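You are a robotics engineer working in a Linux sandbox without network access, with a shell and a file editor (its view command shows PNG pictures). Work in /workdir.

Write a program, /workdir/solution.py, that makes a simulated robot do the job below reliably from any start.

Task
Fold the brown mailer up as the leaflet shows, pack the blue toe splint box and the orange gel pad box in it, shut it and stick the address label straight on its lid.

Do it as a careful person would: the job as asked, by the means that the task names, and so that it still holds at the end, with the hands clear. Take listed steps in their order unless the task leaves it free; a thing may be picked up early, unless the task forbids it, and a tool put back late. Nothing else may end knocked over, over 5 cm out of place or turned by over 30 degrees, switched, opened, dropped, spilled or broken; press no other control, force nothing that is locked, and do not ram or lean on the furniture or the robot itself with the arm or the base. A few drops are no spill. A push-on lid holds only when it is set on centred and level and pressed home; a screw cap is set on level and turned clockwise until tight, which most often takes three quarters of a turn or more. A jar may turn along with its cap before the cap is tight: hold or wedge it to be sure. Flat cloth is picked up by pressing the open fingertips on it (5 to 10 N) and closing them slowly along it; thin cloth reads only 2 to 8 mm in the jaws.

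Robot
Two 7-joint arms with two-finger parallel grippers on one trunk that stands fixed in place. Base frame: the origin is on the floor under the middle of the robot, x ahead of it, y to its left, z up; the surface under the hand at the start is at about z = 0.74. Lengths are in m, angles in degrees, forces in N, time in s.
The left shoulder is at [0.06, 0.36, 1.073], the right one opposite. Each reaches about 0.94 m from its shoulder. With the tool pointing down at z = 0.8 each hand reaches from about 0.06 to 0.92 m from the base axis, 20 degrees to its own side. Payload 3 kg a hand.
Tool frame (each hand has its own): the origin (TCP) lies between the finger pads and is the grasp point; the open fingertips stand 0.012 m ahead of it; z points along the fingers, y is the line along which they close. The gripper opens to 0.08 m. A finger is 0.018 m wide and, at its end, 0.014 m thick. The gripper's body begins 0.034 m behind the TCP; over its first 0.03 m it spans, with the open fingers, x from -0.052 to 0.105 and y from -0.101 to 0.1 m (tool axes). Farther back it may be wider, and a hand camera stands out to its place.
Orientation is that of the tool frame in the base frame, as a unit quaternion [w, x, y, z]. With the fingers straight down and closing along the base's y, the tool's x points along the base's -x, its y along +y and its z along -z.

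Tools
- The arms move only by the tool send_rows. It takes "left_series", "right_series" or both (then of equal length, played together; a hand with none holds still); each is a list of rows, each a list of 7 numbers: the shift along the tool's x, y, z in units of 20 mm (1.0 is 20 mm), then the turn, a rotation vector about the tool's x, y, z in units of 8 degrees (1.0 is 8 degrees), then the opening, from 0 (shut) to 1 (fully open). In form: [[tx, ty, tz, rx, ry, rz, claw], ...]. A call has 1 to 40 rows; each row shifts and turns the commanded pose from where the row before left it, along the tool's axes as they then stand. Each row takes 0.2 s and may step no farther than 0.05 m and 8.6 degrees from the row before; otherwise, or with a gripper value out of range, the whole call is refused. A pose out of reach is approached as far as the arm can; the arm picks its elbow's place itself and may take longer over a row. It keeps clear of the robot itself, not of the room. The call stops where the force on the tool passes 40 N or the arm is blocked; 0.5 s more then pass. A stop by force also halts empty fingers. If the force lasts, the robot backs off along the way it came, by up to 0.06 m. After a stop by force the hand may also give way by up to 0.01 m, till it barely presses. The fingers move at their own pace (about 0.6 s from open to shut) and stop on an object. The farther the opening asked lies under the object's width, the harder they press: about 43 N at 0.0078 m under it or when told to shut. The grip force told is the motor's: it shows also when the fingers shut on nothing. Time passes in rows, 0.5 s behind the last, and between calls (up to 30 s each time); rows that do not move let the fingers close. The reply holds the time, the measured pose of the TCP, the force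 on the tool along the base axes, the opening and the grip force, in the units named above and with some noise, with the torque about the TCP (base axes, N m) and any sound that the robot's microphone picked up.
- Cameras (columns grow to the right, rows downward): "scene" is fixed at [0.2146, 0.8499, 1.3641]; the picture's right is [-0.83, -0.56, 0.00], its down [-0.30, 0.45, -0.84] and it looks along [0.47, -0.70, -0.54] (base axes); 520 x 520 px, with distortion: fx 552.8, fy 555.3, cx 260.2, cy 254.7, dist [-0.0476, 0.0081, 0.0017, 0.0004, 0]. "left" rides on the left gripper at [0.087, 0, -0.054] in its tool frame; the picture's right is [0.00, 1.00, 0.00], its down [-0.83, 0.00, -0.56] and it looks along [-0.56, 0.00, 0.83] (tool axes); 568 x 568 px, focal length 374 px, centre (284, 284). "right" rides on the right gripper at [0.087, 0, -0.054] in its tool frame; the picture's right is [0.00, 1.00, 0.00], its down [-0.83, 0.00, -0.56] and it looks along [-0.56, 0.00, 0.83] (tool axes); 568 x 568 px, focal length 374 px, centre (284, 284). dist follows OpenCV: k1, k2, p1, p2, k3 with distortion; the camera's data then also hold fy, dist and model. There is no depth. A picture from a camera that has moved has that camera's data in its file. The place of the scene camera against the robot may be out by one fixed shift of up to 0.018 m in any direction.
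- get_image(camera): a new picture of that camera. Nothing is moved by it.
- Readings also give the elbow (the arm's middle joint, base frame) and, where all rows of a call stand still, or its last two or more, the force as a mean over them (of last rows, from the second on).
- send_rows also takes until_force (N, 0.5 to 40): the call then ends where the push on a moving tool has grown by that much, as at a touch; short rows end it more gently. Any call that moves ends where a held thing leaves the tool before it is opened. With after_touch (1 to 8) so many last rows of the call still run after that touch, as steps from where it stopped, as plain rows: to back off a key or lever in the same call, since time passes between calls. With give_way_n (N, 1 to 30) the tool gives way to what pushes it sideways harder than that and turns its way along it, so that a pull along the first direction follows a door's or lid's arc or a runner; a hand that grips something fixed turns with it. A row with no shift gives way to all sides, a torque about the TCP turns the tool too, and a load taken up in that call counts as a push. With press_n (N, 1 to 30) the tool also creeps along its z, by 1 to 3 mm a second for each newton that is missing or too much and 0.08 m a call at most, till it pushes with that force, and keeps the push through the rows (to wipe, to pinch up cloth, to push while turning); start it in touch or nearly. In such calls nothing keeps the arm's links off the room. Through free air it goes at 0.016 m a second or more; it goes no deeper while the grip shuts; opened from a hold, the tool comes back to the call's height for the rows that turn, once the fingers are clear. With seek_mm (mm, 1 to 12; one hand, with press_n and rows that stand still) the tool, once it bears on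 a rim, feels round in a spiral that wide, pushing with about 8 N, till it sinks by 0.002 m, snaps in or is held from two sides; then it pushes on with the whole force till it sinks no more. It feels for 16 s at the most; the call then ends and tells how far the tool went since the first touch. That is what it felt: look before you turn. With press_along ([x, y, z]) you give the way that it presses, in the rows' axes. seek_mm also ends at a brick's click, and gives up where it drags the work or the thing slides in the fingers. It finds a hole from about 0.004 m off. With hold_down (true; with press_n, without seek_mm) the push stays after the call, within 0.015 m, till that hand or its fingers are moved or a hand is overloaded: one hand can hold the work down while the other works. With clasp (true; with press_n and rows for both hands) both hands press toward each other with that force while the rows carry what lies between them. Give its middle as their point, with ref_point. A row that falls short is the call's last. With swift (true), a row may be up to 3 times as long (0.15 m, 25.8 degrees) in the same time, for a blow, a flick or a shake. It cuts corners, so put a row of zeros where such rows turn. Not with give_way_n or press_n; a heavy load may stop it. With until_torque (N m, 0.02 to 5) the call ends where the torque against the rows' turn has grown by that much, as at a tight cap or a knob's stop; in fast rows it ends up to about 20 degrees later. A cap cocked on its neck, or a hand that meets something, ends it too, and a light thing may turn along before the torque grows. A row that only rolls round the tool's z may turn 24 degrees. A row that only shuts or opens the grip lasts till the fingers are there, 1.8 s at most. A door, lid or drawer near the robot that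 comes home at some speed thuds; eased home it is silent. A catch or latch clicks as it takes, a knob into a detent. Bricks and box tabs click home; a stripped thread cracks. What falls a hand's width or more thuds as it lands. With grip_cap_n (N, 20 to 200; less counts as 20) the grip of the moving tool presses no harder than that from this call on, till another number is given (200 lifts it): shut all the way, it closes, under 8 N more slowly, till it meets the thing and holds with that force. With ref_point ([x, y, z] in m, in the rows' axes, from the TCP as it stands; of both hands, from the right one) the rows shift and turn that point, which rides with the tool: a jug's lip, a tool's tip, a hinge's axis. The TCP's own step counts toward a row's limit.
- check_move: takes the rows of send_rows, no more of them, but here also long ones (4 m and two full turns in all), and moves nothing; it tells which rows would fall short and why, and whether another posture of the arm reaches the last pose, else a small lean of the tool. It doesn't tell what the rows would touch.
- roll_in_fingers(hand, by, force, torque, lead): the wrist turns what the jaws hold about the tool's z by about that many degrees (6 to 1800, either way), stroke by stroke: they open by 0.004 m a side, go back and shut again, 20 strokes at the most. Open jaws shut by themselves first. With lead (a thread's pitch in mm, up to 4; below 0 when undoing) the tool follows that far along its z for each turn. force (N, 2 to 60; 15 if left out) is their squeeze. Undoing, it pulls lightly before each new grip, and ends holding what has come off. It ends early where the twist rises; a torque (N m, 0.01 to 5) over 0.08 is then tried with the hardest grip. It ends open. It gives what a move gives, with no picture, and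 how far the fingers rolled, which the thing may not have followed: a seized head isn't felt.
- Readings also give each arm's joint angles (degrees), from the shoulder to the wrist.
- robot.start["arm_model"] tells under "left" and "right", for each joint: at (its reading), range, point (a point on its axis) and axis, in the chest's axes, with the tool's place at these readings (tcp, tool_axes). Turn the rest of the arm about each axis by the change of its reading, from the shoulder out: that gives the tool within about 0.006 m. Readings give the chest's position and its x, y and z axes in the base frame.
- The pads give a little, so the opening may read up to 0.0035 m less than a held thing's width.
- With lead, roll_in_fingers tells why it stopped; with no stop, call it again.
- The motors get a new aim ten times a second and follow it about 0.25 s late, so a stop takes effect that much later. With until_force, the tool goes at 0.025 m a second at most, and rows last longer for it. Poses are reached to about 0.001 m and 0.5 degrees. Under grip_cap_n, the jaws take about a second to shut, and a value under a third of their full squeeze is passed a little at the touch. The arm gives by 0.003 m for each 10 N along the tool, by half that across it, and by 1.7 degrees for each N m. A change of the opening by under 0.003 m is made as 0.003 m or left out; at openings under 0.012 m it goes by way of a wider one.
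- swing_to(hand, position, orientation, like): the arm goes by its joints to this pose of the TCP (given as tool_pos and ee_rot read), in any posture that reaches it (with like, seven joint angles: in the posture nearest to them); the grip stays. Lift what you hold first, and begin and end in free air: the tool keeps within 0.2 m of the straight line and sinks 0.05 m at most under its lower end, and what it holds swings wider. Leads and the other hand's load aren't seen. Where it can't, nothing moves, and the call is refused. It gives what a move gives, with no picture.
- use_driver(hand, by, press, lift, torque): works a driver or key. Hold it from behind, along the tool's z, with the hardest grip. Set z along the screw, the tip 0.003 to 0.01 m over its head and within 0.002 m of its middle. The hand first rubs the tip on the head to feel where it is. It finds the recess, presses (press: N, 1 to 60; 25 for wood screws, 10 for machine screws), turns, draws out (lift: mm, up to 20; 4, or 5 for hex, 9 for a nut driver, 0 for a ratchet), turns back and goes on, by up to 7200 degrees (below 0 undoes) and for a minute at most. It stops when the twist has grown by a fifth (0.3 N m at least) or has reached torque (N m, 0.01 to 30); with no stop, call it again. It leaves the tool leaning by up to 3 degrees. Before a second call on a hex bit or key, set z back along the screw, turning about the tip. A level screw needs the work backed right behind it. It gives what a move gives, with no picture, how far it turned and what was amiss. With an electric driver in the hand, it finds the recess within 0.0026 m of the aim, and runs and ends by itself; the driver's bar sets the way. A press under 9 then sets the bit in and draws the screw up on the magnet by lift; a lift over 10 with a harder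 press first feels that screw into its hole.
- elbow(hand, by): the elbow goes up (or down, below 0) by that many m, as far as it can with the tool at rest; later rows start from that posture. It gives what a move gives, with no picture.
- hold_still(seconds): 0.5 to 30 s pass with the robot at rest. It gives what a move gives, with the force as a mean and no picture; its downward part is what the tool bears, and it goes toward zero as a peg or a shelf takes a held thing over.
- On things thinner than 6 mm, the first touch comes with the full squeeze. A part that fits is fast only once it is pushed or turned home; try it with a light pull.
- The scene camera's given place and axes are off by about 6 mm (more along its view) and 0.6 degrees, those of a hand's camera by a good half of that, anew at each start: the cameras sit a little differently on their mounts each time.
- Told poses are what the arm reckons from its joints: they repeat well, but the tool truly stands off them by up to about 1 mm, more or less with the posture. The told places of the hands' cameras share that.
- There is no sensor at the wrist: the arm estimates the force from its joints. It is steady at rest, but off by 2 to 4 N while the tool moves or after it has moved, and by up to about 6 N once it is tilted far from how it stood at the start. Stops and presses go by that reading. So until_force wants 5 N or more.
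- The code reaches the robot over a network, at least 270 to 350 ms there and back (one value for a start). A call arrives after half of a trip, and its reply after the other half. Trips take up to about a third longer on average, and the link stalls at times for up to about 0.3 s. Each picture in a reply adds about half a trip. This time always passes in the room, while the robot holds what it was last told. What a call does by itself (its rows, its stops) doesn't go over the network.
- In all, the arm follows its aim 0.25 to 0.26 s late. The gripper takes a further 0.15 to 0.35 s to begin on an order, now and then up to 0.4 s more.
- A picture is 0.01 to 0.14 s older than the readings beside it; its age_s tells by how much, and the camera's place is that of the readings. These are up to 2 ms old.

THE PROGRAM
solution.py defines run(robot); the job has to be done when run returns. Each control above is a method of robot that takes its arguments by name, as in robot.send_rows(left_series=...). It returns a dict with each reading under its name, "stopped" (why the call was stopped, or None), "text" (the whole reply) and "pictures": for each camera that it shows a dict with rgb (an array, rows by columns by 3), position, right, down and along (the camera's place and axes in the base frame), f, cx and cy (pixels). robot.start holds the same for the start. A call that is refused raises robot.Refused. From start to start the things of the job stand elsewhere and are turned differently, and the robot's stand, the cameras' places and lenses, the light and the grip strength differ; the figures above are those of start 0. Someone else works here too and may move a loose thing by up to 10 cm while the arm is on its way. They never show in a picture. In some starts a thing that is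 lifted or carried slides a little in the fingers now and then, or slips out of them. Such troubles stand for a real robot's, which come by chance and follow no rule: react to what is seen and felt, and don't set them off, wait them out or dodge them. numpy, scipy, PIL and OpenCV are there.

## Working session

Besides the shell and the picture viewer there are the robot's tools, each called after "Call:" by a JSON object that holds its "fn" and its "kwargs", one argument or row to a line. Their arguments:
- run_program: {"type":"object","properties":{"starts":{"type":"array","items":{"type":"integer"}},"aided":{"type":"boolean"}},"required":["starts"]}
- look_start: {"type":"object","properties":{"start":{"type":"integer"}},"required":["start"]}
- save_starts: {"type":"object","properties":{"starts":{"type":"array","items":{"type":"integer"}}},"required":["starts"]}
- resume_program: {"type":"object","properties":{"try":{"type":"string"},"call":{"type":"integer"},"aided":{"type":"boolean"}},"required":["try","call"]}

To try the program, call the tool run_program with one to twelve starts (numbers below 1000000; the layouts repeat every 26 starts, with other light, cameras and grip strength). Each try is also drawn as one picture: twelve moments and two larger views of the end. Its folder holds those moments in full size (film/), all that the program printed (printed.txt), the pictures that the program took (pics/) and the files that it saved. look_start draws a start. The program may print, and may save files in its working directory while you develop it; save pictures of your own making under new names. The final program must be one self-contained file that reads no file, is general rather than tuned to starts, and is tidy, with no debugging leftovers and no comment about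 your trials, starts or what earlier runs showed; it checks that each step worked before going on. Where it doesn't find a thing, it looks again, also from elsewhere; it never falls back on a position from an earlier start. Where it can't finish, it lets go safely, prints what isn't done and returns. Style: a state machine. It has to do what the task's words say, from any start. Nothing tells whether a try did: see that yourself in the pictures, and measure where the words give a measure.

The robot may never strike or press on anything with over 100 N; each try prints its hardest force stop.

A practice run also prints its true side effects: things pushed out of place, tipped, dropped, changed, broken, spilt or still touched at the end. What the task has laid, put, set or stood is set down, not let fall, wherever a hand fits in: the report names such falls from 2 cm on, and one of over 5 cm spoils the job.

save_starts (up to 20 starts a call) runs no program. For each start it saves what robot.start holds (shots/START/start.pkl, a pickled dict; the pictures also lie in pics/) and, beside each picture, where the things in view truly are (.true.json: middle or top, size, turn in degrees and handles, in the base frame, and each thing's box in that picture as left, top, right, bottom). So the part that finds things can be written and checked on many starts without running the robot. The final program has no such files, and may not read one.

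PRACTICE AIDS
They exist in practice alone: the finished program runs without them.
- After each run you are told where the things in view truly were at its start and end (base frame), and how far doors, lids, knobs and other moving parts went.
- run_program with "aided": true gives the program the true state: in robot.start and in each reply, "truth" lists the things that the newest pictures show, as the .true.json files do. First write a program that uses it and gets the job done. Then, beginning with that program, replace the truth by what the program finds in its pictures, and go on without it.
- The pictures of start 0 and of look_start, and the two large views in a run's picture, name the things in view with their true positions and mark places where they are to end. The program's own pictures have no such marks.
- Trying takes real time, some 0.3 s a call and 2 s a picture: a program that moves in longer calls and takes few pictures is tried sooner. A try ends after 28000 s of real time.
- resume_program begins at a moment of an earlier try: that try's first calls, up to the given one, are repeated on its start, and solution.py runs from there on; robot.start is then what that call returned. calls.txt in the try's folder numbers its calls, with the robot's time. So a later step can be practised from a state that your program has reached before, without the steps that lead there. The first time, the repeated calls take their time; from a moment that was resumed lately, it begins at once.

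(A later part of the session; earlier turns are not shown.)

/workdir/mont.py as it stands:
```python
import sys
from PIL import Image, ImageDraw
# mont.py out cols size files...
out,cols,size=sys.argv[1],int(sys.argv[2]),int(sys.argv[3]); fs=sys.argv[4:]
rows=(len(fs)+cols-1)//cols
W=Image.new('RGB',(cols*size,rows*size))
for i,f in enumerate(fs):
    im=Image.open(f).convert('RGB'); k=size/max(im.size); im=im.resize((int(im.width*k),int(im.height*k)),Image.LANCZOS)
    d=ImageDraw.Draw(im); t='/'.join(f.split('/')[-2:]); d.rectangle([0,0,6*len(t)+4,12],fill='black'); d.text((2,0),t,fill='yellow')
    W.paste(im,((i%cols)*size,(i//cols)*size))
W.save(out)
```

```bash
cd /workdir && cat ops.py
```

```text
from core import *
def locate(A,side=None):
    m=tr(A.last,'brown mailer')
    if m is None: A.pic('scene'); m=tr(A.seen,'brown mailer')
    return Frame(m['centre'],m['yaw'],side or (1 if cs(m['yaw'])[0]<0 else -1))
def drag(A,h,c,yaw,u=124,gain=1.06):
    N=Frame(c,yaw)
    for k in range(8):
        M=locate(A,1); dy=wrap(yaw-M.yaw)
        log('drag',A.last['time'],np.round((N.c-M.c)*1000),dy)
        if np.linalg.norm(N.c-M.c)<0.004 and abs(dy)<1.6: break
        f=min(1,100/max(abs(dy),1)); n=int(f*max(abs(dy)/1.8,np.linalg.norm(N.at(u,0)-M.at(u,0))/0.008))+2
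        q=M.pose((u,0,9),180,gap=78); want=SPIN_MID[h]/2-gain*f*dy/2
        q=q.but(spin=want+(q.spin-want+90)%180-90); A.travel(30 if k else 70,**{h:q}); A.press(h,21,6)
        a=A.aim[h]; loc=M.of(a.tip)
        A.move(h,[Pose(Frame(M.c+(N.c-M.c)*t,M.yaw+dy*t).at(*loc),a.spin+gain*dy*t,gap=78) for t in f*np.arange(1,n+1)/n]); log('  F',A.force(h))
        A.lift(h,30)
def hands_b(M): return ('left','right') if M.side==1 else ('right','left')
def flap_pose(M,hinge,out,angle,u=72,r=48,lean=25):
    """near bottom edge of the shut fingers on the outer face of a flap hinged at v=hinge"""
    c,s=cs(angle)
    return M.pose((u,hinge+out*(r*c+1.5*s),1.5+r*s-1.5*c),90*out,(0,out*lean),0,edge=(-9,0,0))
def arc(f,a,b,step=8): return [f(t) for t in np.linspace(a,b,max(1,int(np.ceil(abs(b-a)/step)))+1)[1:]]
def link_pose(M,th,phi,alpha,gap=0):
    h=np.array([56.5,1.5])+61.4*cs(th)+109.1*cs(phi)+19*cs(alpha)
    return M.pose((0,*h),0,(0,90-alpha),gap)
def back_wall(A,M):
    F,L=hands_b(M); K=['bW','lid=','tuck','bE']
    A.move(L,A.aim[L].but(tip=A.aim[L].tip+M.R@[0,0.015,0]))
    q=link_pose(M,0,0,88,36)
    A.travel(90,**{L:q.but(tip=q.tip-q.R[:,2]*0.05),F:M.pose((-25,-22,12),-90,(0,-22),80)})
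    A.press(F,22); A.move(L,q,step=0.012); A.grip(L,0); st(A,M,L,'pinched',K)
    def go(keys,tag):
        A.move(L,[link_pose(M,*k) for k in keys],step=0.006); st(A,M,L,tag,K); st(A,M,F,'   ')
    def taut(keys,tag):
        A.move(L,[M.pose((0,*(np.array([56.5,1.5])+r*cs(e)+19*cs(al))),0,(0,90-al),0) for e,r,al in keys],step=0.012); st(A,M,L,tag,K); st(A,M,F,'   ')
    taut([(7,171,90),(15,171,92),(25,171,95),(35,171,98),(48,171,95),(60,171,100),(72,171,98),(84,171,92)],'up')
    A.wait(2); st(A,M,F,'waited')
    taut([(72,171,80),(60,171,70),(48,171,60),(35,171,52),(22,171,46)],'down')
    for r in (163,159,155,151,147,143):
        taut([(22,r,46)],'push')
        if tr(A.last,'brown mailer lid')['now']<-25: break
    else: return
    go([(66,3,55),(78,14,66),(90,25,70)],'90')
    go([(105,33,70),(120,40,68),(135,44,65),(145,46,65)],'145')
    go([(155,46,65)],'155')
    A.wait(20); st(A,M,L,'held',K)
    go([(135,42,65),(115,36,68),(100,31,72),(88,27,78)],'back')
    A.grip(L,36); A.move(L,A.aim[L].but(tip=A.aim[L].tip-A.aim[L].R[:,2]*0.05)); st(A,M,L,'free',K); A.lift(F)
def front_wall(A,M):
    F,L=hands_b(M); K=['fW','fE','bW']
    P=lambda t,r=48: flap_pose(M,-56.5,-1,t,u=72,r=r,lean=np.interp(t,[0,40,90,132],[25,30,40,42]))
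    out=M.pose((72,-127,-14),-90,(0,-25),0,edge=(-9,0,0))
    A.travel(130,**{F:out.but(up=0.13)}); st(A,M,F,'F out',K)
    A.travel(150,**{L:M.pose((-58,4,12),-90,(0,0),80),F:out.but(up=0.03)}); st(A,M,L,'over',K)
    A.press(L,18,gap=8); st(A,M,L,'hold',K)
    A.feel(F,out); A.move(F,P(-16),step=0.012)
    A.move(F,arc(P,-16,40)); st(A,M,F,'40',K)
    A.move(F,arc(P,40,90)); st(A,M,F,'90',K); st(A,M,L,'   ')
    A.move(F,arc(P,90,132)); st(A,M,F,'132',K); st(A,M,L,'   ')
    A.move(F,P(139)); st(A,M,F,'139',K); st(A,M,L,'   ')
    A.wait(28); st(A,M,F,'held',K)
    A.move(F,arc(P,139,70)); st(A,M,F,'off',K)
    A.lift(L,75); st(A,M,L,'free',K)
def hold_pose(M,gap=0,u=-60,lean=(-22,-4)):
    return M.pose((u,-58.8,32),180,lean,gap)
def aside(A,M,cam):
    """worker of M turns to this camera azimuth beside the box"""
    _,W=hands_b(M); a=A.aim[W]; q=M.pose((215,10,100),cam,(0,0),a.gap); q=q.but(spin=wrap(q.spin,SPIN_MID[W]))
    A.move(W,[a.but(up=max(0,q.tip[2]-0.02-a.tip[2])),q.but(spin=a.spin)]); A.send({W:between(A.aim[W],q)})
def take_front(A,M,height=130,**kw):
    H,_=hands_b(M); q=hold_pose(M,34,**kw); q=q.but(tip=q.tip+M.R@[0,-0.003,0])
    A.travel(height,**{H:q.but(tip=q.tip-q.R[:,2]*0.045)}); A.move(H,q,step=0.015); A.move(H,hold_pose(M,0,**kw)); A.stay(H,0.4)
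def slide(A,M,N,**kw):
    H,_=hands_b(M); dy=wrap(N.yaw-M.yaw); n=int(max(abs(dy)/6,np.linalg.norm(N.c-M.c)/0.015))+1
    A.move(H,[hold_pose(Frame(M.c+(N.c-M.c)*k,M.yaw+dy*k,M.side),**kw) for k in np.arange(1,n+1)/n])
FRONT_EAR=[(132,-90,30),(141,-61,29),(139,-45,28),(127,-31,26),(112,-22,25),(95,-18,25),(82,-23,25),(73,-28,25)]
BACK_EAR=[(144,108,22),(136,84,22),(135,58,22),(128,38,22),(111,25,22),(92,22,22),(82,27,22),(76,34,22)]
def ears(A,M):
    H,W=hands_b(M); S='R' if M.side==1 else 'L'; K=[S+'fE',S+'bE','bW','fW','lid=']
    for sweep,cam,lean in ((FRONT_EAR,-90,6),(BACK_EAR,180,44)):
        P=[M.pose(p,cam,(lean,0),0) for p in sweep]
        aside(A,M,cam); A.travel(0,**{W:P[0].but(tip=P[0].tip+M.R@[0.04,0,0.02])}); A.move(W,P[0],step=0.015)
        A.move(W,P[1:5],step=0.01); st(A,M,W,'mid',K)
        A.move(W,P[5:],step=0.008); st(A,M,W,'deep',K)
        A.wait(5)
        if cam==-90: A.move(W,[P[6],P[5],P[4].but(up=0.005),P[4].but(up=0.05)],step=0.012)
        else: A.move(W,[P[6],P[5],P[4],P[4].but(tip=P[4].tip+M.R@[0.05,0,0.03])],step=0.012)
        st(A,M,W,'off',K)
def let_front(A,M):
    H,_=hands_b(M); A.grip(H,34); q=A.aim[H]; A.move(H,q.but(tip=q.tip-q.R[:,2]*0.06),step=0.02)
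def swap(A,M):
    """the worker of M takes the front wall; returns the mirrored frame"""
    N=M.mirrored(-M.side); aside(A,M,0); take_front(A,N,0); let_front(A,M); return N
def roll_paths(M):
    def back(u,w,v):
        gap,lean,twist=(np.interp(w,[10,70],k) for k in ([20,50],[28,35],[-16,0]))
        return M.pose((u,v,w),twist-90,lean*cs(twist),gap,edge=(0,gap/2+14.5,0))
    def pad(u,w,lean,gap): return M.pose((u,-6,w),-90,(lean,0),gap,edge=(0,gap/2,0))
    def lifted(t):
        c,s=cs(t); r=np.interp(t,[50,90],[117,108])
        return back(93.2+r*c+1.5*s,1.5+r*s-1.5*c,np.interp(t,[25,75],[-45,-8]))
    enter=[back(234,20,-45),back(234,-12,-45),back(213,-12,-45)]
    up=arc(lifted,-6,90,6)
    over=[back(93.2+46*cs(t)[0]+1.5,62.6+46*cs(t)[1],-8) for t in (102,114,126)]
    down=[pad(*k) for k in ((64,90,33,48),(61,78,28,48),(59,66,22,47),(58,53,14,46),(60,42,7,43),(66,33,2,38),(73,28,0,34))]
    return enter,up,over,down
def roll(A,M,first):
    H,W=hands_b(M); S='R' if M.side==1 else 'L'; K=[S+'outW',S+'Wtop',S+'inW',S+'fE',S+'bE','bW','fW']
    enter,up,over,down=roll_paths(M)
    aside(A,M,-90); A.travel(0,**{W:enter[0]}); A.feel(W,enter[1]); A.move(W,enter[2],step=0.012); st(A,M,W,'in',K)
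    A.move(W,up); st(A,M,W,'90',K)
    A.move(W,over,step=0.006); st(A,M,W,'126',K)
    seat(A,M,first)
def seat(A,M,first):
    H,W=hands_b(M); S='R' if M.side==1 else 'L'; K=[S+'outW',S+'Wtop',S+'inW',S+'fE',S+'bE','bW','fW']
    down=roll_paths(M)[3]; A.move(W,down,step=0.006,swing=5); st(A,M,W,'d',K)
    P=lambda w,u=90,g=34:M.pose((u+g/2,-2,w),-90,(0,0),g)
    f0=A.force(W)[2]; A.heard=''
    def bear(limit):
        for _ in range(14):
            if 'click' in A.heard or A.force(W)[2]-f0>limit: break
            A.move(W,A.aim[W].but(up=-0.002),step=0.003); st(A,M,W,'down',K)
        for _ in range(3):
            A.wait(2); st(A,M,W,'wait',K)
            if 'click' in A.heard: break
    for k in range(4):
        A.move(W,P(28,73),step=0.006); A.grip(W,0); A.wait(8 if first and k==0 else 2); st(A,M,W,'pinch',K)
        if (k+first)%2:
            A.grip(W,34); A.move(W,P(26),step=0.003); st(A,M,W,'flat',K); A.move(W,P(16),step=0.003); bear(30)
            A.move(W,P(26,86),step=0.006)
        else:
            A.grip(W,0,grip_cap_n=20); bear(27); A.move(W,P(28,90,0),step=0.006); A.grip(W,34,grip_cap_n=200)
            if 'click' in A.heard: A.move(W,[P(26,80),P(12,80)],step=0.004); A.wait(2); st(A,M,W,'home',K)
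        if 'click' in A.heard: break
    A.move(W,[P(32,78),P(90,78)],step=0.012); st(A,M,W,'up',K)
def wing_pose(M,angle,r=43,lean=25,v=192):
    c,s=cs(angle)
    return M.pose((82+r*c+1.5*s,v,1.5+r*s-1.5*c),0,(lean,0),0,edge=(-9,0,0))
def wing_hold(M,w=11): return M.pose((-30,113,w),180,(-15,0),44)
WK=['wing','tuck','lid=']
def wing(A,M,deep=148):
    W,H=hands_b(M); P=lambda t,r=43: wing_pose(M,t,r)
    out=P(-16,64)
    A.travel(90,**{H:wing_hold(M),W:out.but(up=0.03)}); A.press(H,22); st(A,M,H,'hold',WK)
    A.feel(W,out); A.move(W,P(-16,45),step=0.012); st(A,M,W,'under',WK)
    A.move(W,arc(P,-16,40)); st(A,M,W,'40',WK)
    A.move(W,arc(P,40,deep)); st(A,M,W,'deep',WK); st(A,M,H,'   '); A.wait(5)
    A.move(W,arc(P,deep,60)); st(A,M,W,'off',WK)
    A.lift(H,15)
def tuck_pose(M,t,r=44): return flap_pose(M,227,1,t,u=np.interp(t,[10,70],[71,32]),r=r)
def tuck_hold(M,w=12): return M.pose((-20,144,w),-90,(0,-24),50)
def tuck(A,M,deep=160):
    F,L=hands_b(M); P=lambda t,r=44: tuck_pose(M,t,r)
    out=M.pose((71,292,-14),90,(0,25),0,edge=(-9,0,0))
    A.travel(90,**{F:tuck_hold(M),L:out.but(up=0.03)})
    A.press(F,22); st(A,M,F,'hold')
    A.feel(L,out); A.move(L,P(-16,48),step=0.012)
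    A.move(L,arc(P,-16,40)); st(A,M,L,'40',WK)
    A.move(L,arc(P,40,deep)); st(A,M,L,'deep',WK); st(A,M,F,'   '); A.wait(10)
    A.move(L,arc(P,deep,60)); st(A,M,L,'off',WK)

def pack(A,M,name,level):
    """M: side 1 frame in A"""
    h='left'; g=tr(A.last,name) or (A.pic('scene') is None) or tr(A.seen,name); log(g)
    G=Frame(g['centre'],g['yaw']); q=G.pose((0,0,9),180,gap=76); q=q.but(spin=wrap(q.spin*2,-120)/2)
    A.travel(110,**{h:q.but(up=0.03)}); A.feel(h,q); A.grip(h,0,grip_cap_n=20); st(A,M,h,'grip'); log(A.last[h+'_grasp_force'])
    P=lambda u,v,w,lean=0,gap=0: M.pose((u,v,w),180,(0,lean),gap)
    A.move(h,q.but(gap=0,up=0.03),step=0.015)
    A.move(h,[P(-190,-35,45),P(-180,-35,85),P(-20,-35,85,-4),P(0,2,80,-8)],step=0.02); st(A,M,h,'over')
    A.move(h,P(0,2,level,-8),step=0.006); st(A,M,h,'low',['lid=']); w=A.last[h+'_opening']*1000; log(tr(A.last,name))
    A.grip(h,w+7,grip_cap_n=200); q=A.aim[h]; A.move(h,q.but(tip=q.tip-q.R[:,2]*0.06),step=0.015); st(A,M,h,'out',['lid=']); log(tr(A.last,name))
    A.move(h,[P(-20,-35,90,0,60),P(-180,-35,90,0,76)])
HINGE=np.array([57.3,62.9])
def on_lid(phi,r): return HINGE+r*cs(phi)+1.5*cs(phi-90)
def on_tuck(phi,th,b): return HINGE+109.1*cs(phi)+b*cs(phi+th)+1.5*cs(phi+th-90)
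def scoop(M,phi,r,lean,gap,u=10):
    return M.pose((u,*(on_lid(phi,r)+gap/2*cs(180-lean))),0,(0,lean),gap)
def straddle(M,phi,th,r=66,b=34,u=10):
    front=on_tuck(phi,th,b); d=front-on_lid(phi,r)
    lean=min(58,wrap(180-np.degrees(np.arctan2(d[1],d[0])))); gap=min(68,np.linalg.norm(d))
    return M.pose((u,*(front-gap/2*cs(180-lean))),0,(0,lean),gap)
RAISE=[(27,44),(42,52),(58,57),(72,62),(84,72),(90,88),(92,104),(94,120)]
STRADDLE=[(110,120),(124,120),(136,120),(146,120),(152,120),(156,118)]
SHUT=[(157,66,-18,64),(164,66,-6,66),(172,66,4,66),(180,66,8,66)]
def side_pose(M,gap=0): return M.pose((-89.8,-29,47),-90,(0,-42),gap)
def take_side(A,M):
    H,_=hands_b(M); q=side_pose(M,24)
    A.travel(110,**{H:q.but(up=0.03)}); A.move(H,q,step=0.012); A.grip(H,0); A.stay(H,0.4)
def slide_side(A,M,N):
    H,_=hands_b(M); dy=wrap(N.yaw-M.yaw); n=int(max(abs(dy)/6,np.linalg.norm(N.c-M.c)/0.015))+1
    A.move(H,[side_pose(Frame(M.c+(N.c-M.c)*k,M.yaw+dy*k,M.side)) for k in np.arange(1,n+1)/n])
def close(A,M):
    H,W=hands_b(M); K=['lid=','tuck','wing','bW','fW']
    q=straddle(M,*RAISE[0]); A.travel(0,**{W:q.but(tip=q.tip+M.R@[0,0.04,0.0])}); st(A,M,W,'behind',K)
    for k in RAISE: A.move(W,straddle(M,*k),step=0.008); st(A,M,W,k,K)
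    A.wait(5); st(A,M,W,'str',K)
    A.grip(H,20); q=A.aim[H]; q=q.but(tip=q.tip-q.R[:,2]*0.03); A.move(H,[q,q.but(tip=q.tip+M.R@[0.0,-0.25,0.05])],step=0.025); st(A,M,W,'let go',K)
    for k in STRADDLE: A.move(W,straddle(M,*k),step=0.005); st(A,M,W,k,K)
    for k in SHUT: A.move(W,scoop(M,*k),step=0.004); st(A,M,W,k,K)
    for k in range(3): A.move(W,A.aim[W].but(up=-0.002),step=0.002); st(A,M,W,'press',K)
    A.wait(10); st(A,M,W,'held',K); A.move(W,A.aim[W].but(up=0.03),step=0.005); st(A,M,W,'up',K); A.move(W,A.aim[W].but(up=0.08)); A.wait(10); st(A,M,W,'later',K)
def tab_pose(F,v,w,cam,gap=0,swing=0,lean=60):
    """the lower pad's tip edge at (0,v,w) of F"""
    G=Frame(F.at(0,v),F.yaw+swing)
    return G.pose((0,0,w)+gap/2*np.array([0,*cs(lean)]),cam,(0,-lean),gap)
def take_label(A,F,cam=0,side=-1):
    h='right'; P=lambda v,w,gap=0,**k: tab_pose(F,v,w,cam,gap,**k)
    way=[P(-70,150,swing=side*90,lean=0)]+[P(-70,150,swing=side*d) for d in range(90,-1,-15)]
    A.travel(170,right=way[0].but(gap=30)); A.move(h,[q.but(gap=30) for q in way[1:]])
    A.move(h,P(-60,70,30),step=0.012); A.feel(h,P(-33,65,30)); A.move(h,P(-28,84),step=0.004); A.stay(h,0.6); st(A,F,h,'pinch')
    A.move(h,[P(-30,95),P(-40,120)],step=0.004); A.move(h,way[::-1]); st(A,F,h,'got')
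def stick_label(A,M,cam=0):
    h='right'; P=lambda v,w,gap=0,**k: tab_pose(M,v,w,cam,gap,**k)
    def obs(n,h): st(A,M,h,n,['lid=']); A.pic('left',n+'l'); t=tr(A.seen,'address label'); log('   ',np.round(M.of(np.array(t['centre']))),t['yaw'],t['tilt'],t['foot_top_z'])
    D=lambda u,v,w,gap=0,lean=25: M.pose((u,v,w),90,(0,lean),gap,edge=(9,0,0))
    A.travel(170,right=P(-12,170,lean=0),left=D(0,130,150)); A.move(h,P(-12,150)); A.move(h,P(-12,108),step=0.01); obs('a',h)
    A.move(h,P(-12,99),step=0.003); obs('b',h)
    A.move(h,[P(-16,89),P(-19.5,79)],step=0.003); obs('c',h)
    A.move('left',[D(0,60,90),D(0,30,70)],step=0.015); A.press('left',12,6); obs('d','left')
    A.move(h,P(-19.5,79,24),step=0.003); obs('e',h)
    for n,v in (('f',-25),('g',-31),('h',-45)): A.move(h,P(v,79,24),step=0.003); obs(n,h)
    A.move(h,[P(-70,85,24),P(-120,150,24)]); A.lift('left',15); obs('i','left')
    for v in (36,24,12,0,-12,-24,-34):
        A.move('left',D(0,v,70),step=0.01); A.press('left',12,7); st(A,M,'left',v); A.lift('left',12)
    A.move('left',D(0,-20,150,lean=0)); obs('j','left')
```

```bash
cd /workdir && cat lib.py geom.py rect.py last.sh solution.py
```

```text
import numpy as np, cv2, pickle
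from scipy.spatial.transform import Rotation as Rot
np.set_printoptions(precision=4,suppress=True,linewidth=200)
def log(*a):
    with open('log.txt','a') as f: print(*a,file=f)
HANDS=('left','right')
def unit(v):
    v=np.asarray(v,float); return v/np.linalg.norm(v)
def rot(axis,deg): return Rot.from_rotvec(unit(axis)*np.radians(deg)).as_matrix()
def q2R(q): return Rot.from_quat([q[1],q[2],q[3],q[0]]).as_matrix()
def R2q(R):
    q=Rot.from_matrix(R).as_quat(); return [float(q[3]),float(q[0]),float(q[1]),float(q[2])]
DOWN=np.array([[-1.,0,0],[0,1,0],[0,0,-1]])
CAMP=np.array([0.087,0,-0.054])
CAMR=np.array([[0,1,0],unit([-0.827,0,-0.562]),unit([-0.562,0,0.827])]).T
def look_pose(eye,target,down):
    a=unit(np.subtract(target,eye)); d=np.asarray(down,float); d=unit(d-a*(d@a)); r=np.cross(d,a)
    R=np.array([r,d,a]).T@CAMR.T
    return np.asarray(eye)-R@CAMP,R
class Halt(Exception): pass
class Bot:
    def __init__(s,robot):
        s.r=robot; s.last=robot.start; s.cmd={}; s.n=0
        for h in HANDS: s.sync(h); 
        s.g={h:min(1,s.last[h+'_opening']/0.08) for h in HANDS}
    def pose(s,h): return np.array(s.last[h+'_tool_pos']),q2R(s.last[h+'_ee_rot'])
    def sync(s,h): s.cmd[h]=s.pose(h)
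    def force(s,h): return np.array(s.last[h+'_force'])
    def rows(s,h,poses):
        p,R=s.cmd[h]; out=[]
        for q,Q,g in poses:
            out.append([*(R.T@(q-p)/0.02),*(np.degrees(Rot.from_matrix(R.T@Q).as_rotvec())/8),float(np.clip(g,0,1))])
            p,R=q,Q
        return [[float(x) for x in r] for r in out]
    def send(s,paths,**kw):
        n=max(len(v) for v in paths.values())
        paths={h:list(v)+[v[-1]]*(n-len(v)) for h,v in paths.items()}
        for i in range(0,n,40):
            s.last=s.r.send_rows(**{h+'_series':s.rows(h,v[i:i+40]) for h,v in paths.items()},**kw)
            for h,v in paths.items():
                q,Q,g=v[i:i+40][-1]; s.cmd[h]=(q,Q); s.g[h]=g
            for k in s.last:
                if 'reach' in k: log('SHORT',k,s.last[k]); raise Halt(k)
            known=('left_','right_','chest','time','stopp','stops so','left joints','right joints')
            for l in s.last['text'].split('\n'):
                if not l.startswith(known): log('  TEXT',l[:200])
            if s.last['stopped']:
                log('STOP',s.last['stopped'][:75])
                for h in paths: s.sync(h)
                if 'until_force' not in kw or 'limit' in s.last['stopped']: raise Halt(s.last['stopped'])
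                return False
        if 'press_n' in kw:
            for h in paths: s.sync(h)
        return True
    def line(s,h,p=None,R=None,g=None,step=0.03,turn=8,start=None,n=None):
        p0,R0=start or s.cmd[h]
        p=p0 if p is None else np.asarray(p,float); R=R0 if R is None else R; g=s.g[h] if g is None else g
        rv=Rot.from_matrix(R0.T@R).as_rotvec()
        n=n or max(1,int(np.ceil(max(np.linalg.norm(p-p0)/step,np.degrees(np.linalg.norm(rv))/turn))))
        return [(p0+(p-p0)*k/n,R0@Rot.from_rotvec(rv*k/n).as_matrix(),g) for k in range(1,n+1)]
    def go(s,h,p=None,R=None,g=None,step=0.03,turn=8,**kw):
        return s.send({h:s.line(h,p,R,g,step,turn)},**kw)
    def show(s,h,tag=''):
        p,R=s.pose(h); q,Q=s.cmd[h]
        print(tag,h,'t',s.last['time'],'p',p,'err mm',np.round((p-q)*1000,1),'deg',round(np.degrees(Rot.from_matrix(Q.T@R).magnitude()),1),'F',s.force(h),'open',s.last[h+'_opening'],'J',s.last[h+'_joint angles'])
    def pic(s,cam,name=None):
        r=s.r.get_image(camera=cam); p=r['pictures'][cam]
        if name:
            pickle.dump((p,r.get('truth')),open(name+'.pkl','wb')); cv2.imwrite(name+'.png',p['rgb'][:,:,::-1])
        return p

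def frame(x,z):
    z=unit(z); x=np.asarray(x,float); x=unit(x-z*(x@z)); return np.array([x,np.cross(z,x),z]).T
class Mailer:
    def __init__(s,c,yaw): s.c=np.array([c[0],c[1],0.74]); s.yaw=yaw; s.R=rot([0,0,1],yaw)
    def P(s,u,v,w): return s.c+s.R@np.array([u,v,w])/1000
    def D(s,u,v,w): return s.R@np.array([u,v,w],float)
    def inv(s,p): return s.R.T@(p-s.c)*1000
    def tip(s,tip,x,z):
        R=frame(s.D(*x),s.D(*z)); return s.P(*tip)-R[:,2]*0.012,R
def tr(r,name):
    for t in r['truth']:
        if t['name']==name: return t
SH={'left':'L','right':'R','front':'f','back':'b','inner':'in','outer':'out','wall':'W','top':'top','ear':'E','lid':'lid','wing':'wing','tuck':'tuck','flap':''}
def angs(r):
    o=[]
    for t in sorted(r.get('truth',[]),key=lambda t:t['name']):
        if 'now' in t: o.append(''.join(SH.get(w,w) for w in t['name'].split()[2:])+'=%g'%t['now'])
        elif t['name']=='brown mailer': o.append('M%s y%g t%g'%(t['centre'],t['yaw'],t['tilt']))
    return ' '.join(o)

def state(b,M,h,tag,keys=None):
    p,R=b.pose(h); a=angs(b.last)
    if keys: a=' '.join(x for x in a.split() if any(x.startswith(k) for k in keys))
    log(tag,h[0],b.last['time'],np.round(M.inv(p+R[:,2]*0.012),1),'c',np.round(M.inv(b.cmd[h][0]+b.cmd[h][1][:,2]*0.012),1),'F',np.round(M.R.T@b.force(h),1),a)
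def corner(M,out,along,s,w,tilt,side=1):
    """finger's near bottom edge at distance s along out, height w; hand leans outward by tilt; side=1: camera outside"""
    o=np.array([*out,0.]); t=np.array([-o[1],o[0],0]); a=np.radians(tilt); up=np.array([0,0,1.])
    z=-o*np.sin(a)-up*np.cos(a); x=o*np.cos(a)-up*np.sin(a)
    return M.tip(o*s+t*along+up*w+9*x,side*x,z)
"""offline geometry: hand, arm and mailer models (mm for the hand and mailer)"""
import numpy as np, cv2, pickle
from functools import lru_cache
from scipy.spatial.transform import Rotation as Rot
from lib import rot, unit, frame, Mailer
I3=np.eye(3)
@lru_cache(None)
def hand_boxes(gap):
    B=[]
    def box(n,x,y,z,R=I3):
        lo=np.array([x[0],y[0],z[0]],float); hi=np.array([x[1],y[1],z[1]],float); B.append((n,(lo+hi)/2,abs(hi-lo)/2,R))
    for s,n in ((1,'+'),(-1,'-')):
        g=gap/2
        box('pad'+n,(-9,9),(s*g,s*(g+14.5)),(-7,12))
        box('fing'+n,(-10,10),(s*(g+2),s*(g+20)),(-16,-7))
        box('fing'+n,(-10.5,10.5),(s*(g+2),s*(g+26)),(-35,-16))
    box('body',(-21,21),(-102,102),(-104,-34)); box('body',(-26,26),(-60,60),(-104,-40)); box('body',(-32,32),(-32,32),(-112,-80))
    box('block',(-54,-28),(-19,19),(-83,-44))
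    B.append(('cam',np.array([95.,0,-66]),np.array([15.,18,13]),rot([0,1,0],-34)))
    B.append(('stalk',np.array([56.,0,-83]),np.array([32.,6,6]),rot([0,1,0],-24)))
    for a in (0,45): B.append(('wrist',np.array([0.,0,-185]),np.array([38.,38,75]),rot([0,0,1],a)))
    box('bump',(-30,30),(0,90),(-152,-112)); box('cable',(-8,8),(-106,0),(-125,-104))
    return B
@lru_cache(None)
def hand_points(gap):
    P=[];N=[]
    for n,c,h,R in hand_boxes(gap):
        st=4 if n[:3] in('pad','fin') else 9
        g=[np.linspace(-x,x,max(2,int(2*x/st)+1)) for x in h]
        X=np.stack(np.meshgrid(*g),-1).reshape(-1,3); X=X[(np.abs(X)>h-1e-6).any(1)]
        P.append(X@R.T+c); N+=[n]*len(X)
    return np.vstack(P),np.array(N)
def hand_sdf(X,gap):
    D=[]
    for n,c,h,R in hand_boxes(gap):
        q=np.abs((X-c)@R)-h; D.append(np.linalg.norm(np.maximum(q,0),axis=1)+np.minimum(q.max(1),0))
    return np.array(D)
def G(g): return int(round(g*80))
def hand_vs_points(pose,X):
    p,R,g=pose; D=hand_sdf((X-p)@R*1000,G(g)); i=np.unravel_index(D.argmin(),D.shape)
    return D[i],hand_boxes(G(g))[i[0]][0],i[1]
def hand_world(pose):
    p,R,g=pose; P,N=hand_points(G(g)); return p+P@R.T/1000,N
def hand_hand(a,b):
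    X,N=hand_world(b); d,n,i=hand_vs_points(a,X); return d,n,N[i]
def hand_table(pose,edge):
    X,N=hand_world(pose); q=np.stack([edge-X[:,0],X[:,2]-0.74],1)*1000
    d=np.linalg.norm(np.maximum(q,0),axis=1)+np.minimum(q.max(1),0); return d.min(),N[d.argmin()]
# ---- mailer: name: parent, hinge point (flat uv), outward direction, polygon (flat uv)
def mirror(P): return [(-u,v) for u,v in P]
def rect(u0,u1,v0,v1): return [(u0,v0),(u1,v0),(u1,v1),(u0,v1)]
PAN={'base':(None,None,None,rect(-93.2,93.2,-56.5,56.5)),
 'fW':('base',(0,-56.5),(0,-1),rect(-90,90,-116.5,-56.5)),'bW':('base',(0,56.5),(0,1),rect(-90,90,56.5,117.9)),
 'lid':('bW',(0,117.9),(0,1),rect(-82,82,117.9,227)),
 'tuck':('lid',(0,227),(0,1),[(-77.5,227),(77.5,227),(77.5,263),(72,276),(60,281),(-60,281),(-72,276),(-77.5,263)])}
EAR=[(0,2.5),(47,2.5),(51,6),(51,43),(26,57.5),(0,58)]
for s,n in ((1,'R'),(-1,'L')):
    m=lambda P:[(s*u,v) for u,v in P]
    PAN[n+'fE']=('fW',(s*89.9,0),(s,0),m([(89.9+a,-56.5-b) for a,b in EAR]))
    PAN[n+'bE']=('bW',(s*89.9,0),(s,0),m([(89.9+a,56.5+b) for a,b in EAR]))
    PAN[n+'lidwing']=('lid',(s*82,0),(s,0),m([(82+a,117.9+b) for a,b in [(0,2),(10,4),(22,11),(33,22),(44,37),(50,48),(51,84),(0,104)]]))
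    PAN[n+'outW']=('base',(s*93.2,0),(s,0),m(rect(93.2,154.3,-57.5,57.5)))
    PAN[n+'Wtop']=(n+'outW',(s*154.3,0),(s,0),m(rect(154.3,161.1,-54,54)))
    PAN[n+'inW']=(n+'Wtop',(s*161.1,0),(s,0),m([(161.1,-54),(220,-51),(220,-40),(222.5,-39),(222.5,-21),(220,-20),(220,20),(222.5,21),(222.5,39),(220,40),(220,51),(161.1,54)]))
def panel_frames(A):
    T={'base':(I3,np.zeros(3))}
    for n,(par,h,o,P) in PAN.items():
        if par is None: continue
        R=rot([o[1],-o[0],0],A.get(n,0)); h=np.array([*h,1.5]); Rp,tp=T[par]; T[n]=(Rp@R,tp+Rp@(h-R@h))
    return T
def flat2box(A,n,u,v,w=1.5):
    R,t=panel_frames(A)[n]; return R@np.array([u,v,w])+t
@lru_cache(None)
def panel_pts(n):
    P=np.array(PAN[n][3],float); o=[]
    for a,b in zip(P,np.roll(P,-1,0)): o+=list(np.linspace(a,b,int(np.linalg.norm(b-a)/2)+2))
    lo,hi=P.min(0),P.max(0)
    o+=[(u,v) for u in np.arange(lo[0],hi[0],5) for v in np.arange(lo[1],hi[1],5) if cv2.pointPolygonTest(P.astype(np.float32),(float(u),float(v)),False)>0]
    return np.c_[np.array(o),np.full(len(o),1.5)]
def hand_mailer(pose,M,A,lim=6):
    out=[]
    for n,(R,t) in panel_frames(A).items():
        X=M.c+(panel_pts(n)@R.T+t)@M.R.T/1000
        D=hand_sdf((X-pose[0])@pose[1]*1000,G(pose[2])).min(1)-1.45; seen={}
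        for (bn,*_),d in zip(hand_boxes(G(pose[2])),D):
            bn=bn.rstrip('+-') if pose[2]<0.05 else bn
            if d<lim: seen[bn]=min(d,seen.get(bn,99))
        out+=['%s/%s%+.0f'%(bn,n,d) for bn,d in seen.items()]
    return out
# ---- arms
AM=pickle.load(open('/workdir/shots/0/start.pkl','rb'))['arm_model']; CH=np.array([0,0,1.073])
class Arm:
    def __init__(s,h):
        m=AM[h]; s.q0=np.radians(m['at']); s.lim=np.radians(m['range']); s.pt=np.array(m['point'])+CH; s.ax=np.array([unit(a) for a in m['axis']])
        s.tcp=np.array(m['tcp'])+CH; s.R=Rot.from_matrix(np.array(m['tool_axes']).T).as_matrix()
    def fk(s,q):
        R=I3; t=np.zeros(3); P=[];A=[]
        Q=Rot.from_rotvec(s.ax*(q-s.q0)[:,None]).as_matrix()
        for i in range(7):
            P.append(R@s.pt[i]+t); A.append(R@s.ax[i]); t=t+R@(s.pt[i]-Q[i]@s.pt[i]); R=R@Q[i]
        return R@s.tcp+t,R@s.R,np.array(P),np.array(A)
    def ik(s,p,R,q,it=40):
        q=q.copy(); mid=s.lim.mean(1); half=(s.lim[:,1]-s.lim[:,0])/2
        for k in range(it):
            x,Q,P,A=s.fk(q); e=np.r_[p-x,0.3*Rot.from_matrix(R@Q.T).as_rotvec()]
            if np.linalg.norm(e)<2e-4 and k>1: break
            J=np.vstack([np.cross(A,x-P).T,0.3*A.T]); Jp=J.T@np.linalg.inv(J@J.T+2e-4*np.eye(6))
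            z=(q-mid)/half; g=-0.3*z**7; g[2]-=0.03*q[2]
            dq=Jp@e+((np.eye(7)-Jp@J)@g if k<it-10 else 0); dq*=min(1,0.3/np.abs(dq).max()); q=np.clip(q+dq,s.lim[:,0],s.lim[:,1])
        return q,np.linalg.norm(e)*1000
    def caps(s,q):
        x,Q,P,A=s.fk(q); w=P[4]; j7=x-Q[:,2]*0.207; e=P[3]
        return [(P[0],e,0.075),(e,e*.35+w*.65,0.075),(e*.35+w*.65,w,0.06),(w-A[5]*0.03,w+A[5]*0.03,0.06),(w,j7,0.052)]
ARM={h:Arm(h) for h in('left','right')}
def caps_pts(c): return np.vstack([np.c_[np.linspace(a,b,8),np.full(8,r)] for a,b,r in c])
def arm_arm(qs,poses):
    C={h:caps_pts(ARM[h].caps(qs[h])) for h in qs}; a,b=C['left'],C['right']
    d=(np.linalg.norm(a[:,None,:3]-b[None,:,:3],axis=2)-a[:,None,3]-b[None,:,3]).min()*1000
    for h,o in(('left','right'),('right','left')):
        p,R,g=poses[h]; d=min(d,(hand_sdf((C[o][:,:3]-p)@R*1000,G(g)).min(0)-C[o][:,3]*1000).min())
    return d
def arm_table(h,q,edge):
    C=caps_pts(ARM[h].caps(q))[8:]; return (C[:,2]-C[:,3]-0.74).min()*1000
def draw(M,A,poses,edge=0.4,qs=None,view=(-60,25),size=480,span=0.55,centre=(0,20,70),extra=()):
    az,el=np.radians(view); a=-(M.R@np.array([np.cos(el)*np.cos(az),np.cos(el)*np.sin(az),np.sin(el)])); r=unit(np.cross(a,[0,0,1])); d=np.cross(a,r); c=M.P(*centre)
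    F=[]
    def quad(P,col,sub=4):
        P=np.array(P)
        if len(P)==4 and sub>1:
            t=np.linspace(0,1,sub+1); g=lambda i,j:(P[0]*(1-t[i])+P[1]*t[i])*(1-t[j])+(P[3]*(1-t[i])+P[2]*t[i])*t[j]
            for i in range(sub):
                for j in range(sub): F.append((np.array([g(i,j),g(i+1,j),g(i+1,j+1),g(i,j+1)]),col,0))
        else: F.append((P,col,1))
    for n,(R,t) in panel_frames(A).items():
        P=np.array(PAN[n][3]); quad(M.c+(np.c_[P,np.full(len(P),1.5)]@R.T+t)@M.R.T/1000,(90,160,210) if n in('base','lid') or 'out' in n else (70,130,190) if n[-1]=='E' or 'wing' in n else (120,185,225))
    for h,(p,R,g) in poses.items():
        for n,cc,hh,Q in hand_boxes(G(g)):
            for ax in range(3):
                for sg in(-1,1):
                    o=[k for k in range(3) if k!=ax]; X=np.zeros((4,3)); X[:,ax]=sg; X[:,o]=[(-1,-1),(1,-1),(1,1),(-1,1)]
                    quad(p+((X*hh)@Q.T+cc)@R.T/1000,(60,60,60) if n[:3] in('pad','cam','blo','sta') else (230,200,200) if h=='left' else (200,230,200),3 if hh.max()>30 else 1)
    im=np.full((size,size,3),255,np.uint8); pr=lambda P:np.int32(np.c_[(P-c)@r,(P-c)@d]/span*size+size/2)
    cv2.fillPoly(im,[pr(np.array([[edge,-.6,.74],[edge,.7,.74],[1.1,.7,.74],[1.1,-.6,.74]]))],(225,225,225))
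    for P,col,ol in sorted(F,key=lambda f:-(f[0].mean(0)@a)):
        n=np.cross(P[1]-P[0],P[2]-P[0]); k=0.6+0.4*abs(unit(n+1e-12)@unit([.3,.5,.8])); cv2.fillPoly(im,[pr(P)],tuple(float(x*k) for x in col))
        if ol: cv2.polylines(im,[pr(P)],True,(0,0,0),1)
    for h,q in (qs or {}).items():
        for p0,p1,rr in ARM[h].caps(q): u=pr(np.array([p0,p1])); cv2.line(im,tuple(map(int,u[0])),tuple(map(int,u[1])),(255,0,0) if h=='left' else (0,160,0),2)
    return im
class Dry:
    """follows key poses offline and reports clearances"""
    def __init__(s,M,edge):
        s.M=M; s.edge=edge; s.q={h:ARM[h].q0.copy() for h in ARM}; s.pose={h:(*ARM[h].fk(s.q[h])[:2],1) for h in ARM}; s.A={}; s.ims=[]
    def step(s,tag,A=None,pic=None,quiet=False,**poses):
        s.A.update(A or {}); o=[]
        for h,(p,R,g) in poses.items():
            p0,R0,_=s.pose[h]; rv=Rot.from_matrix(R0.T@R).as_rotvec(); n=int(max(np.linalg.norm(p-p0)/0.04,np.linalg.norm(rv)/0.15))+1
            for k in range(1,n+1): s.q[h],e=ARM[h].ik(p0+(p-p0)*k/n,R0@Rot.from_rotvec(rv*k/n).as_matrix(),s.q[h])
            s.pose[h]=(p,R,g)
            if e>1: o.append('%s UNREACHED %.0f'%(h[0],e))
        d,a,b=hand_hand(s.pose['left'],s.pose['right'])
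        if d<25: o.append('HH %s/%s %.0f'%(a,b,d))
        d=arm_arm(s.q,s.pose)
        if d<25: o.append('AA %.0f'%d)
        for h in ARM:
            c=hand_mailer(s.pose[h],s.M,s.A); d,n=hand_table(s.pose[h],s.edge)
            if d<6 and not(n[:3]=='pad' and d>1): c.append('%s/table%+.0f'%(n,d))
            if arm_table(h,s.q[h],s.edge)<10: c.append('ARM LOW')
            if c or h in poses: o.append(h[0].upper()+':'+' '.join(c)+(' J'+','.join('%.0f'%x for x in np.degrees(s.q[h])) if h in poses and not quiet else ''))
        print(tag,' | '.join(o))
        if pic:
            im=draw(s.M,s.A,s.pose,s.edge,s.q,view=pic); cv2.putText(im,str(tag),(3,14),0,0.5,(0,0,255)); s.ims.append(im)
    def save(s,cols=4):
        ims=s.ims+[s.ims[0]*0]*(-len(s.ims)%cols); cv2.imwrite('/workdir/tmp/a.png',np.vstack([np.hstack(ims[i:i+cols]) for i in range(0,len(ims),cols)]))
import numpy as np, cv2, pickle
def project(p,X):
    d=X-np.asarray(p['position']); z=d@np.asarray(p['along']); x=d@np.asarray(p['right'])/z; y=d@np.asarray(p['down'])/z
    if 'dist' in p:
        k1,k2,p1,p2,k3=p['dist']; r=x*x+y*y; k=1+k1*r+k2*r*r+k3*r**3
        x,y=x*k+2*p1*x*y+p2*(r+2*x*x),y*k+p1*(r+2*y*y)+2*p2*x*y
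    u=p['f']*x+p['cx']; v=p.get('fy',p['f'])*y+p['cy']
    u=np.where(z>0.01,u,-1e4)
    return np.stack([u,v],-1)
def rect(p,c,yaw,ur,vr,res,z):
    a=np.radians(yaw); U,V=np.meshgrid(np.arange(ur[0],ur[1],res),np.arange(vr[1],vr[0],-res))
    X=np.stack([c[0]+U*np.cos(a)-V*np.sin(a),c[1]+U*np.sin(a)+V*np.cos(a),np.full_like(U,z)],-1)
    m=(project(p,X)-0.5).astype(np.float32)
    return cv2.remap(p['rgb'],m[...,0],m[...,1],cv2.INTER_CUBIC)
#!/bin/bash
cd /workdir; R=$(ls -d runs/* | tail -1); date; echo $R; cat $R/log.txt | cut -c1-${W:-220}; cd $R
[ $# -gt 0 ] && python3 ../../mont.py ../../tmp/a.png ${C:-3} ${S:-480} $(for a in "$@"; do ls $a; done) 2>&1 | tail -1
import sys; sys.path.insert(0,'/workdir')
from ops import *
def run(robot):
    A=Arms(robot); M=locate(A,1); log(M.c,M.yaw)
    A.travel(200,left=Pose((0.55,0.35,0.94),-90,gap=0))
    take_label(A,Frame((.719,-.194),-58)); stick_label(A,M)
```

```bash
cd /workdir && cat runs/036_start9/solution.py; echo -----; for r in 038 042 051 052 053 054 055 056 057 058 059 060; do echo "== $r"; cat runs/${r}_start9/solution.py | tail -n +3; done; ls shots/0 shots/0/pics; cat shots/0/pics/*right.true.json | head -c 3000
```

```text
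import sys; sys.path.insert(0,'/workdir')
from ops import *
def run(robot):
    A=Arms(robot); edge=0.40
    A.travel(left=Pose([0.42,0.45,0.95],-60))
    drag(A,'right',(0.55,0.08),0); A.travel(right=Pose([0.45,-0.3,0.95],60))
    drag(A,'left',(edge+0.155,0.08),90)
    wing(A,locate(A,1)); wing(A,locate(A,-1))
    A.travel(120,right=Pose([0.45,-0.3,0.95],60))
    drag(A,'left',(edge+0.032,0.08),0)
    A.travel(150,left=Pose([0.42,0.42,0.9],-90))
    tuck(A,locate(A)); back_wall(A,locate(A)); front_wall(A,locate(A))
-----
== 038
def run(robot):
    A=Arms(robot); edge=0.40
    A.travel(left=Pose([0.42,0.45,0.95],-60))
    drag(A,'right',(0.55,0.08),0); A.travel(right=Pose([0.45,-0.3,0.95],60))
    drag(A,'left',(edge+0.155,0.08),90)
    wing(A,locate(A,1)); wing(A,locate(A,-1))
    A.travel(120,right=Pose([0.45,-0.3,0.95],60))
    drag(A,'left',(edge+0.032,0.08),0)
    A.travel(150,left=Pose([0.42,0.42,0.9],-90))
    tuck(A,locate(A)); back_wall(A,locate(A)); front_wall(A,locate(A))
== 042
def run(robot):
    A=Arms(robot); M=locate(A,-1)
    M=swap(A,M); st(A,M,'left','swapped',['fW','bW']); ears(A,M); roll(A,M); M=swap(A,M); roll(A,M); let_front(A,M)
== 051
def run(robot):
    A=Arms(robot); M=locate(A,1)
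    seat(A,M); log(A.heard); M=swap(A,M); roll(A,M); let_front(A,M); aside(A,M.mirrored(1),-90); A.pic('scene','end')
== 052
def run(robot):
    A=Arms(robot); M=locate(A,-1); A.aim['right']=hold_pose(M).but(spin=wrap(hold_pose(M).spin,A.aim['right'].spin)) if 0 else A.aim['right']
    roll(A,M); let_front(A,M); aside(A,M.mirrored(1),-90); A.pic('scene','end')
== 053
def run(robot):
    A=Arms(robot); M=locate(A,-1); H,W=hands_b(M)
    S='L'; K=[S+'outW',S+'Wtop',S+'inW',S+'fE',S+'bE','bW','fW']
    st(A,M,W,'start',K)
    A.aim[W]=M.pose((90,-6,28),-90,(0,0),0).but(spin=A.aim[W].spin)
    A.grip(W,0,grip_cap_n=20); st(A,M,W,'cap',K); log(A.last[W+'_grasp_force'])
    A.wait(2); st(A,M,W,'wait',K); log(A.last[W+'_grasp_force'])
    for w in range(26,6,-2):
        A.move(W,A.aim[W].but(up=-0.002),step=0.003); st(A,M,W,'down',K)
        if 'click' in A.heard or A.force(W)[2]>30: break
    A.wait(2); st(A,M,W,'wait',K)
    A.grip(W,30,grip_cap_n=200); st(A,M,W,'open',K)
== 054
def run(robot):
    A=Arms(robot); M=locate(A,-1)
    seat(A,M,False); aside(A,M,-90)
    N=Frame((0.49,0.06),-90,-1); slide(A,M,N); let_front(A,N); aside(A,N.mirrored(1),-90); A.pic('scene','box')
    M=locate(A,1); log(M.c,M.yaw)
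    pack(A,M,'blue toe splint box',27); pack(A,M,'orange gel pad box',31); A.pic('scene','packed')
== 055
import ops
def run(robot):
    A=Arms(robot); M=locate(A,-1); log(M.c,M.yaw)
    ops.HINGE[:]=(57.3,62.9)
    take_side(A,M); N=Frame((0.53,0.05),0,-1); slide_side(A,M,N); A.pic('scene','slid'); M=locate(A,-1); log(M.c,M.yaw)
    close(A,M); A.pic('scene','closed')
== 056
import ops
def run(robot):
    A=Arms(robot); M=locate(A,-1); log(M.c,M.yaw)
    A.travel(100,left=Pose((0.52,0.40,0.96),0,gap=80))
    take_side(A,M); N=Frame((0.53,0.05),0,-1); slide_side(A,M,N); A.pic('scene','slid'); M=locate(A,-1); log(M.c,M.yaw)
    close(A,N); A.pic('scene','closed')
== 057
import ops
def run(robot):
    A=Arms(robot); M=locate(A,-1); log(M.c,M.yaw)
    aside(A,M,-90); A.travel(200,left=Pose((0.56,0.42,0.94),0,gap=76))
    N=Frame((0.515,0.04),0,-1); slide(A,M,N); let_front(A,N); A.travel(130,right=Pose((0.55,-0.25,0.90),90,gap=24)); A.pic('scene','box')
    M=locate(A,1); log(M.c,M.yaw)
    pack(A,M,'blue toe splint box',27); pack(A,M,'orange gel pad box',33); A.pic('scene','packed')
    M=locate(A,-1); log(M.c,M.yaw)
    q=scoop(M,*SCOOP[0]); A.travel(200,left=q.but(tip=q.tip+M.R@[0,0.04,0.02]))
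    take_side(A,M)
    close(A,M); A.pic('scene','closed')
== 058
def run(robot):
    A=Arms(robot); M=locate(A,-1); log(M.c,M.yaw)
    N=Frame((0.525,0.04),0,-1); q=scoop(N,*SCOOP[0])
    A.travel(100,left=q.but(tip=q.tip+N.R@[0,0.16,0.02]))
    aside(A,M.mirrored(1),0); take_front(A,M,0); slide(A,M,N); let_front(A,N); A.pic('scene','slid'); M=locate(A,-1); log(M.c,M.yaw)
    take_side(A,M)
    close(A,M); A.pic('scene','closed')
== 059
def run(robot):
    A=Arms(robot); M=locate(A,-1); log(M.c,M.yaw)
    N=Frame((0.525,0.10),0,-1); q=straddle(N,*RAISE[0])
    A.travel(100,left=q.but(tip=q.tip+N.R@[0,0.14,0.0]))
    aside(A,M.mirrored(1),0); take_front(A,M,0); slide(A,M,N); let_front(A,N); A.pic('scene','slid'); M=locate(A,-1); log(M.c,M.yaw)
    take_side(A,M)
    close(A,M); A.pic('scene','closed')
== 060
def run(robot):
    A=Arms(robot); M=locate(A,-1); log(M.c,M.yaw)
    close(A,M); A.pic('scene','closed'); A.pic('left','closedl')
shots/0:
pics
start.pkl

shots/0/pics:
000_left.json
000_left.png
000_left.true.json
000_right.json
000_right.png
000_right.true.json
000_scene.json
000_scene.png
000_scene.true.json
{"time_s": 0.0, "things": [{"name": "brown mailer", "centre": [0.694, 0.113, 0.741], "size": [0.186, 0.113, 0.003], "yaw": 80.0, "tilt": 0, "foot_top_z": [0.74, 0.743], "box": [450, 87, 568, 238]}, {"name": "blue toe splint box", "centre": [0.656, 0.538, 0.749], "size": [0.105, 0.048, 0.018], "yaw": -137.0, "tilt": 0, "foot_top_z": [0.74, 0.758]}, {"name": "brown mailer inside", "top": [0.69, 0.114, 0.743], "size": [0.142, 0.086], "yaw": 80.0}, {"name": "orange gel pad box", "centre": [0.532, 0.385, 0.748], "size": [0.085, 0.05, 0.017], "yaw": 79.0, "tilt": 0, "foot_top_z": [0.74, 0.757]}, {"name": "address label", "centre": [0.759, -0.125, 0.815], "size": [0.06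, 0.08, 0.0], "yaw": -103.0, "tilt": 0, "foot_top_z": [0.815, 0.816], "box": [268, 233, 362, 323]}, {"name": "label feeder", "centre": [0.801, -0.135, 0.777], "size": [0.12, 0.118, 0.075], "yaw": -103.0, "tilt": 0, "foot_top_z": [0.74, 0.815], "box": [226, 223, 380, 371]}, {"name": "brown mailer left inner wall", "centre": [0.661, -0.075, 0.741], "handles": [[0.657, -0.097, 0.741]], "moves": "turns", "axis": [-0.98, 0.18, 0.0], "pivot": [0.666, -0.045, 0.741], "now": 0.0, "shut_open": [90.0, 0.0], "box": [323, 65, 428, 203]}, {"name": "brown mailer left wall top", "centre": [0.666, -0.042, 0.741], "moves": "turns", "axis": [-0.98, 0.18, 0.0], "pivot": [0.667, -0.038, 0.741], "now": 0.0, "shut_open": [90.0, 0.0], "box": [384, 76, 436, 204]}, {"name": "brown mailer left outer wall", "centre": [0.672, -0.009, 0.741], "moves": "turns", "axis": [-0.98, 0.18, 0.0], "pivot": [0.678, 0.022, 0.741], "now": -0.0, "shut_open": [90.0, 0.0], "box": [388, 71, 509, 218]}, {"name": "brown mailer left front ear", "centre": [0.758, -0.015, 0.741], "handles": [[0.751, -0.033, 0.741]], "moves": "turns", "axis": [-0.98, 0.18, 0.0], "pivot": [0.765, 0.01, 0.741], "now": -0.0, "shut_open": [90.0, 0.0], "box": [387, 212, 452, 269]}, {"name": "brown mailer left back ear", "centre": [0.59, 0.015, 0.741], "handles": [[0.59, -0.004, 0.741]], "moves": "turns", "axis": [-0.98, 0.18, 0.0], "pivot": [0.592, 0.04, 0.741], "now": 0.0, "shut_open": [90.0, 0.0], "box": [455, 0, 555, 85]}, {"name": "brown mailer right lid wing", "centre": [0.542, 0.247, 0.741], "handles": [[0.534, 0.27, 0.741]], "moves": "turns", "axis": [0.98, -0.18, 0.0], "pivot": [0.54, 0.224, 0.741], "now": 0.0, "shut_open": [90.0, 0.0]}, {"name": "brown mailer tuck flap", "centre": [0.444, 0.158, 0.741], "handles": [[0.425, 0.161, 0.741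]], "moves": "turns", "axis": [0.18, 0.98, 0.0], "pivot": [0.471, 0.153, 0.741], "now": -0.0, "shut_open": [90.0, 0.0]}, {"name": "brown mailer lid", "centre": [0.524, 0.144, 0.741], "moves": "turns", "axis": [0.18, 0.98, 0.0], "pivot": [0.578, 0.134, 0.741], "now": -0.0, "shut_open": [90.0, 0.0]}, {"name": "brown mailer left lid wing", "centre": [0.505, 0.041, 0.741], "handles": [[0.49, 0.022, 0.741]], "moves": "turns", "axis": [-0.98, 0.18, 0.0], "pivot": [0.512, 0.063, 0.741], "now": 0.0, "shut_open": [90.0, 0.0]}, {"na
```

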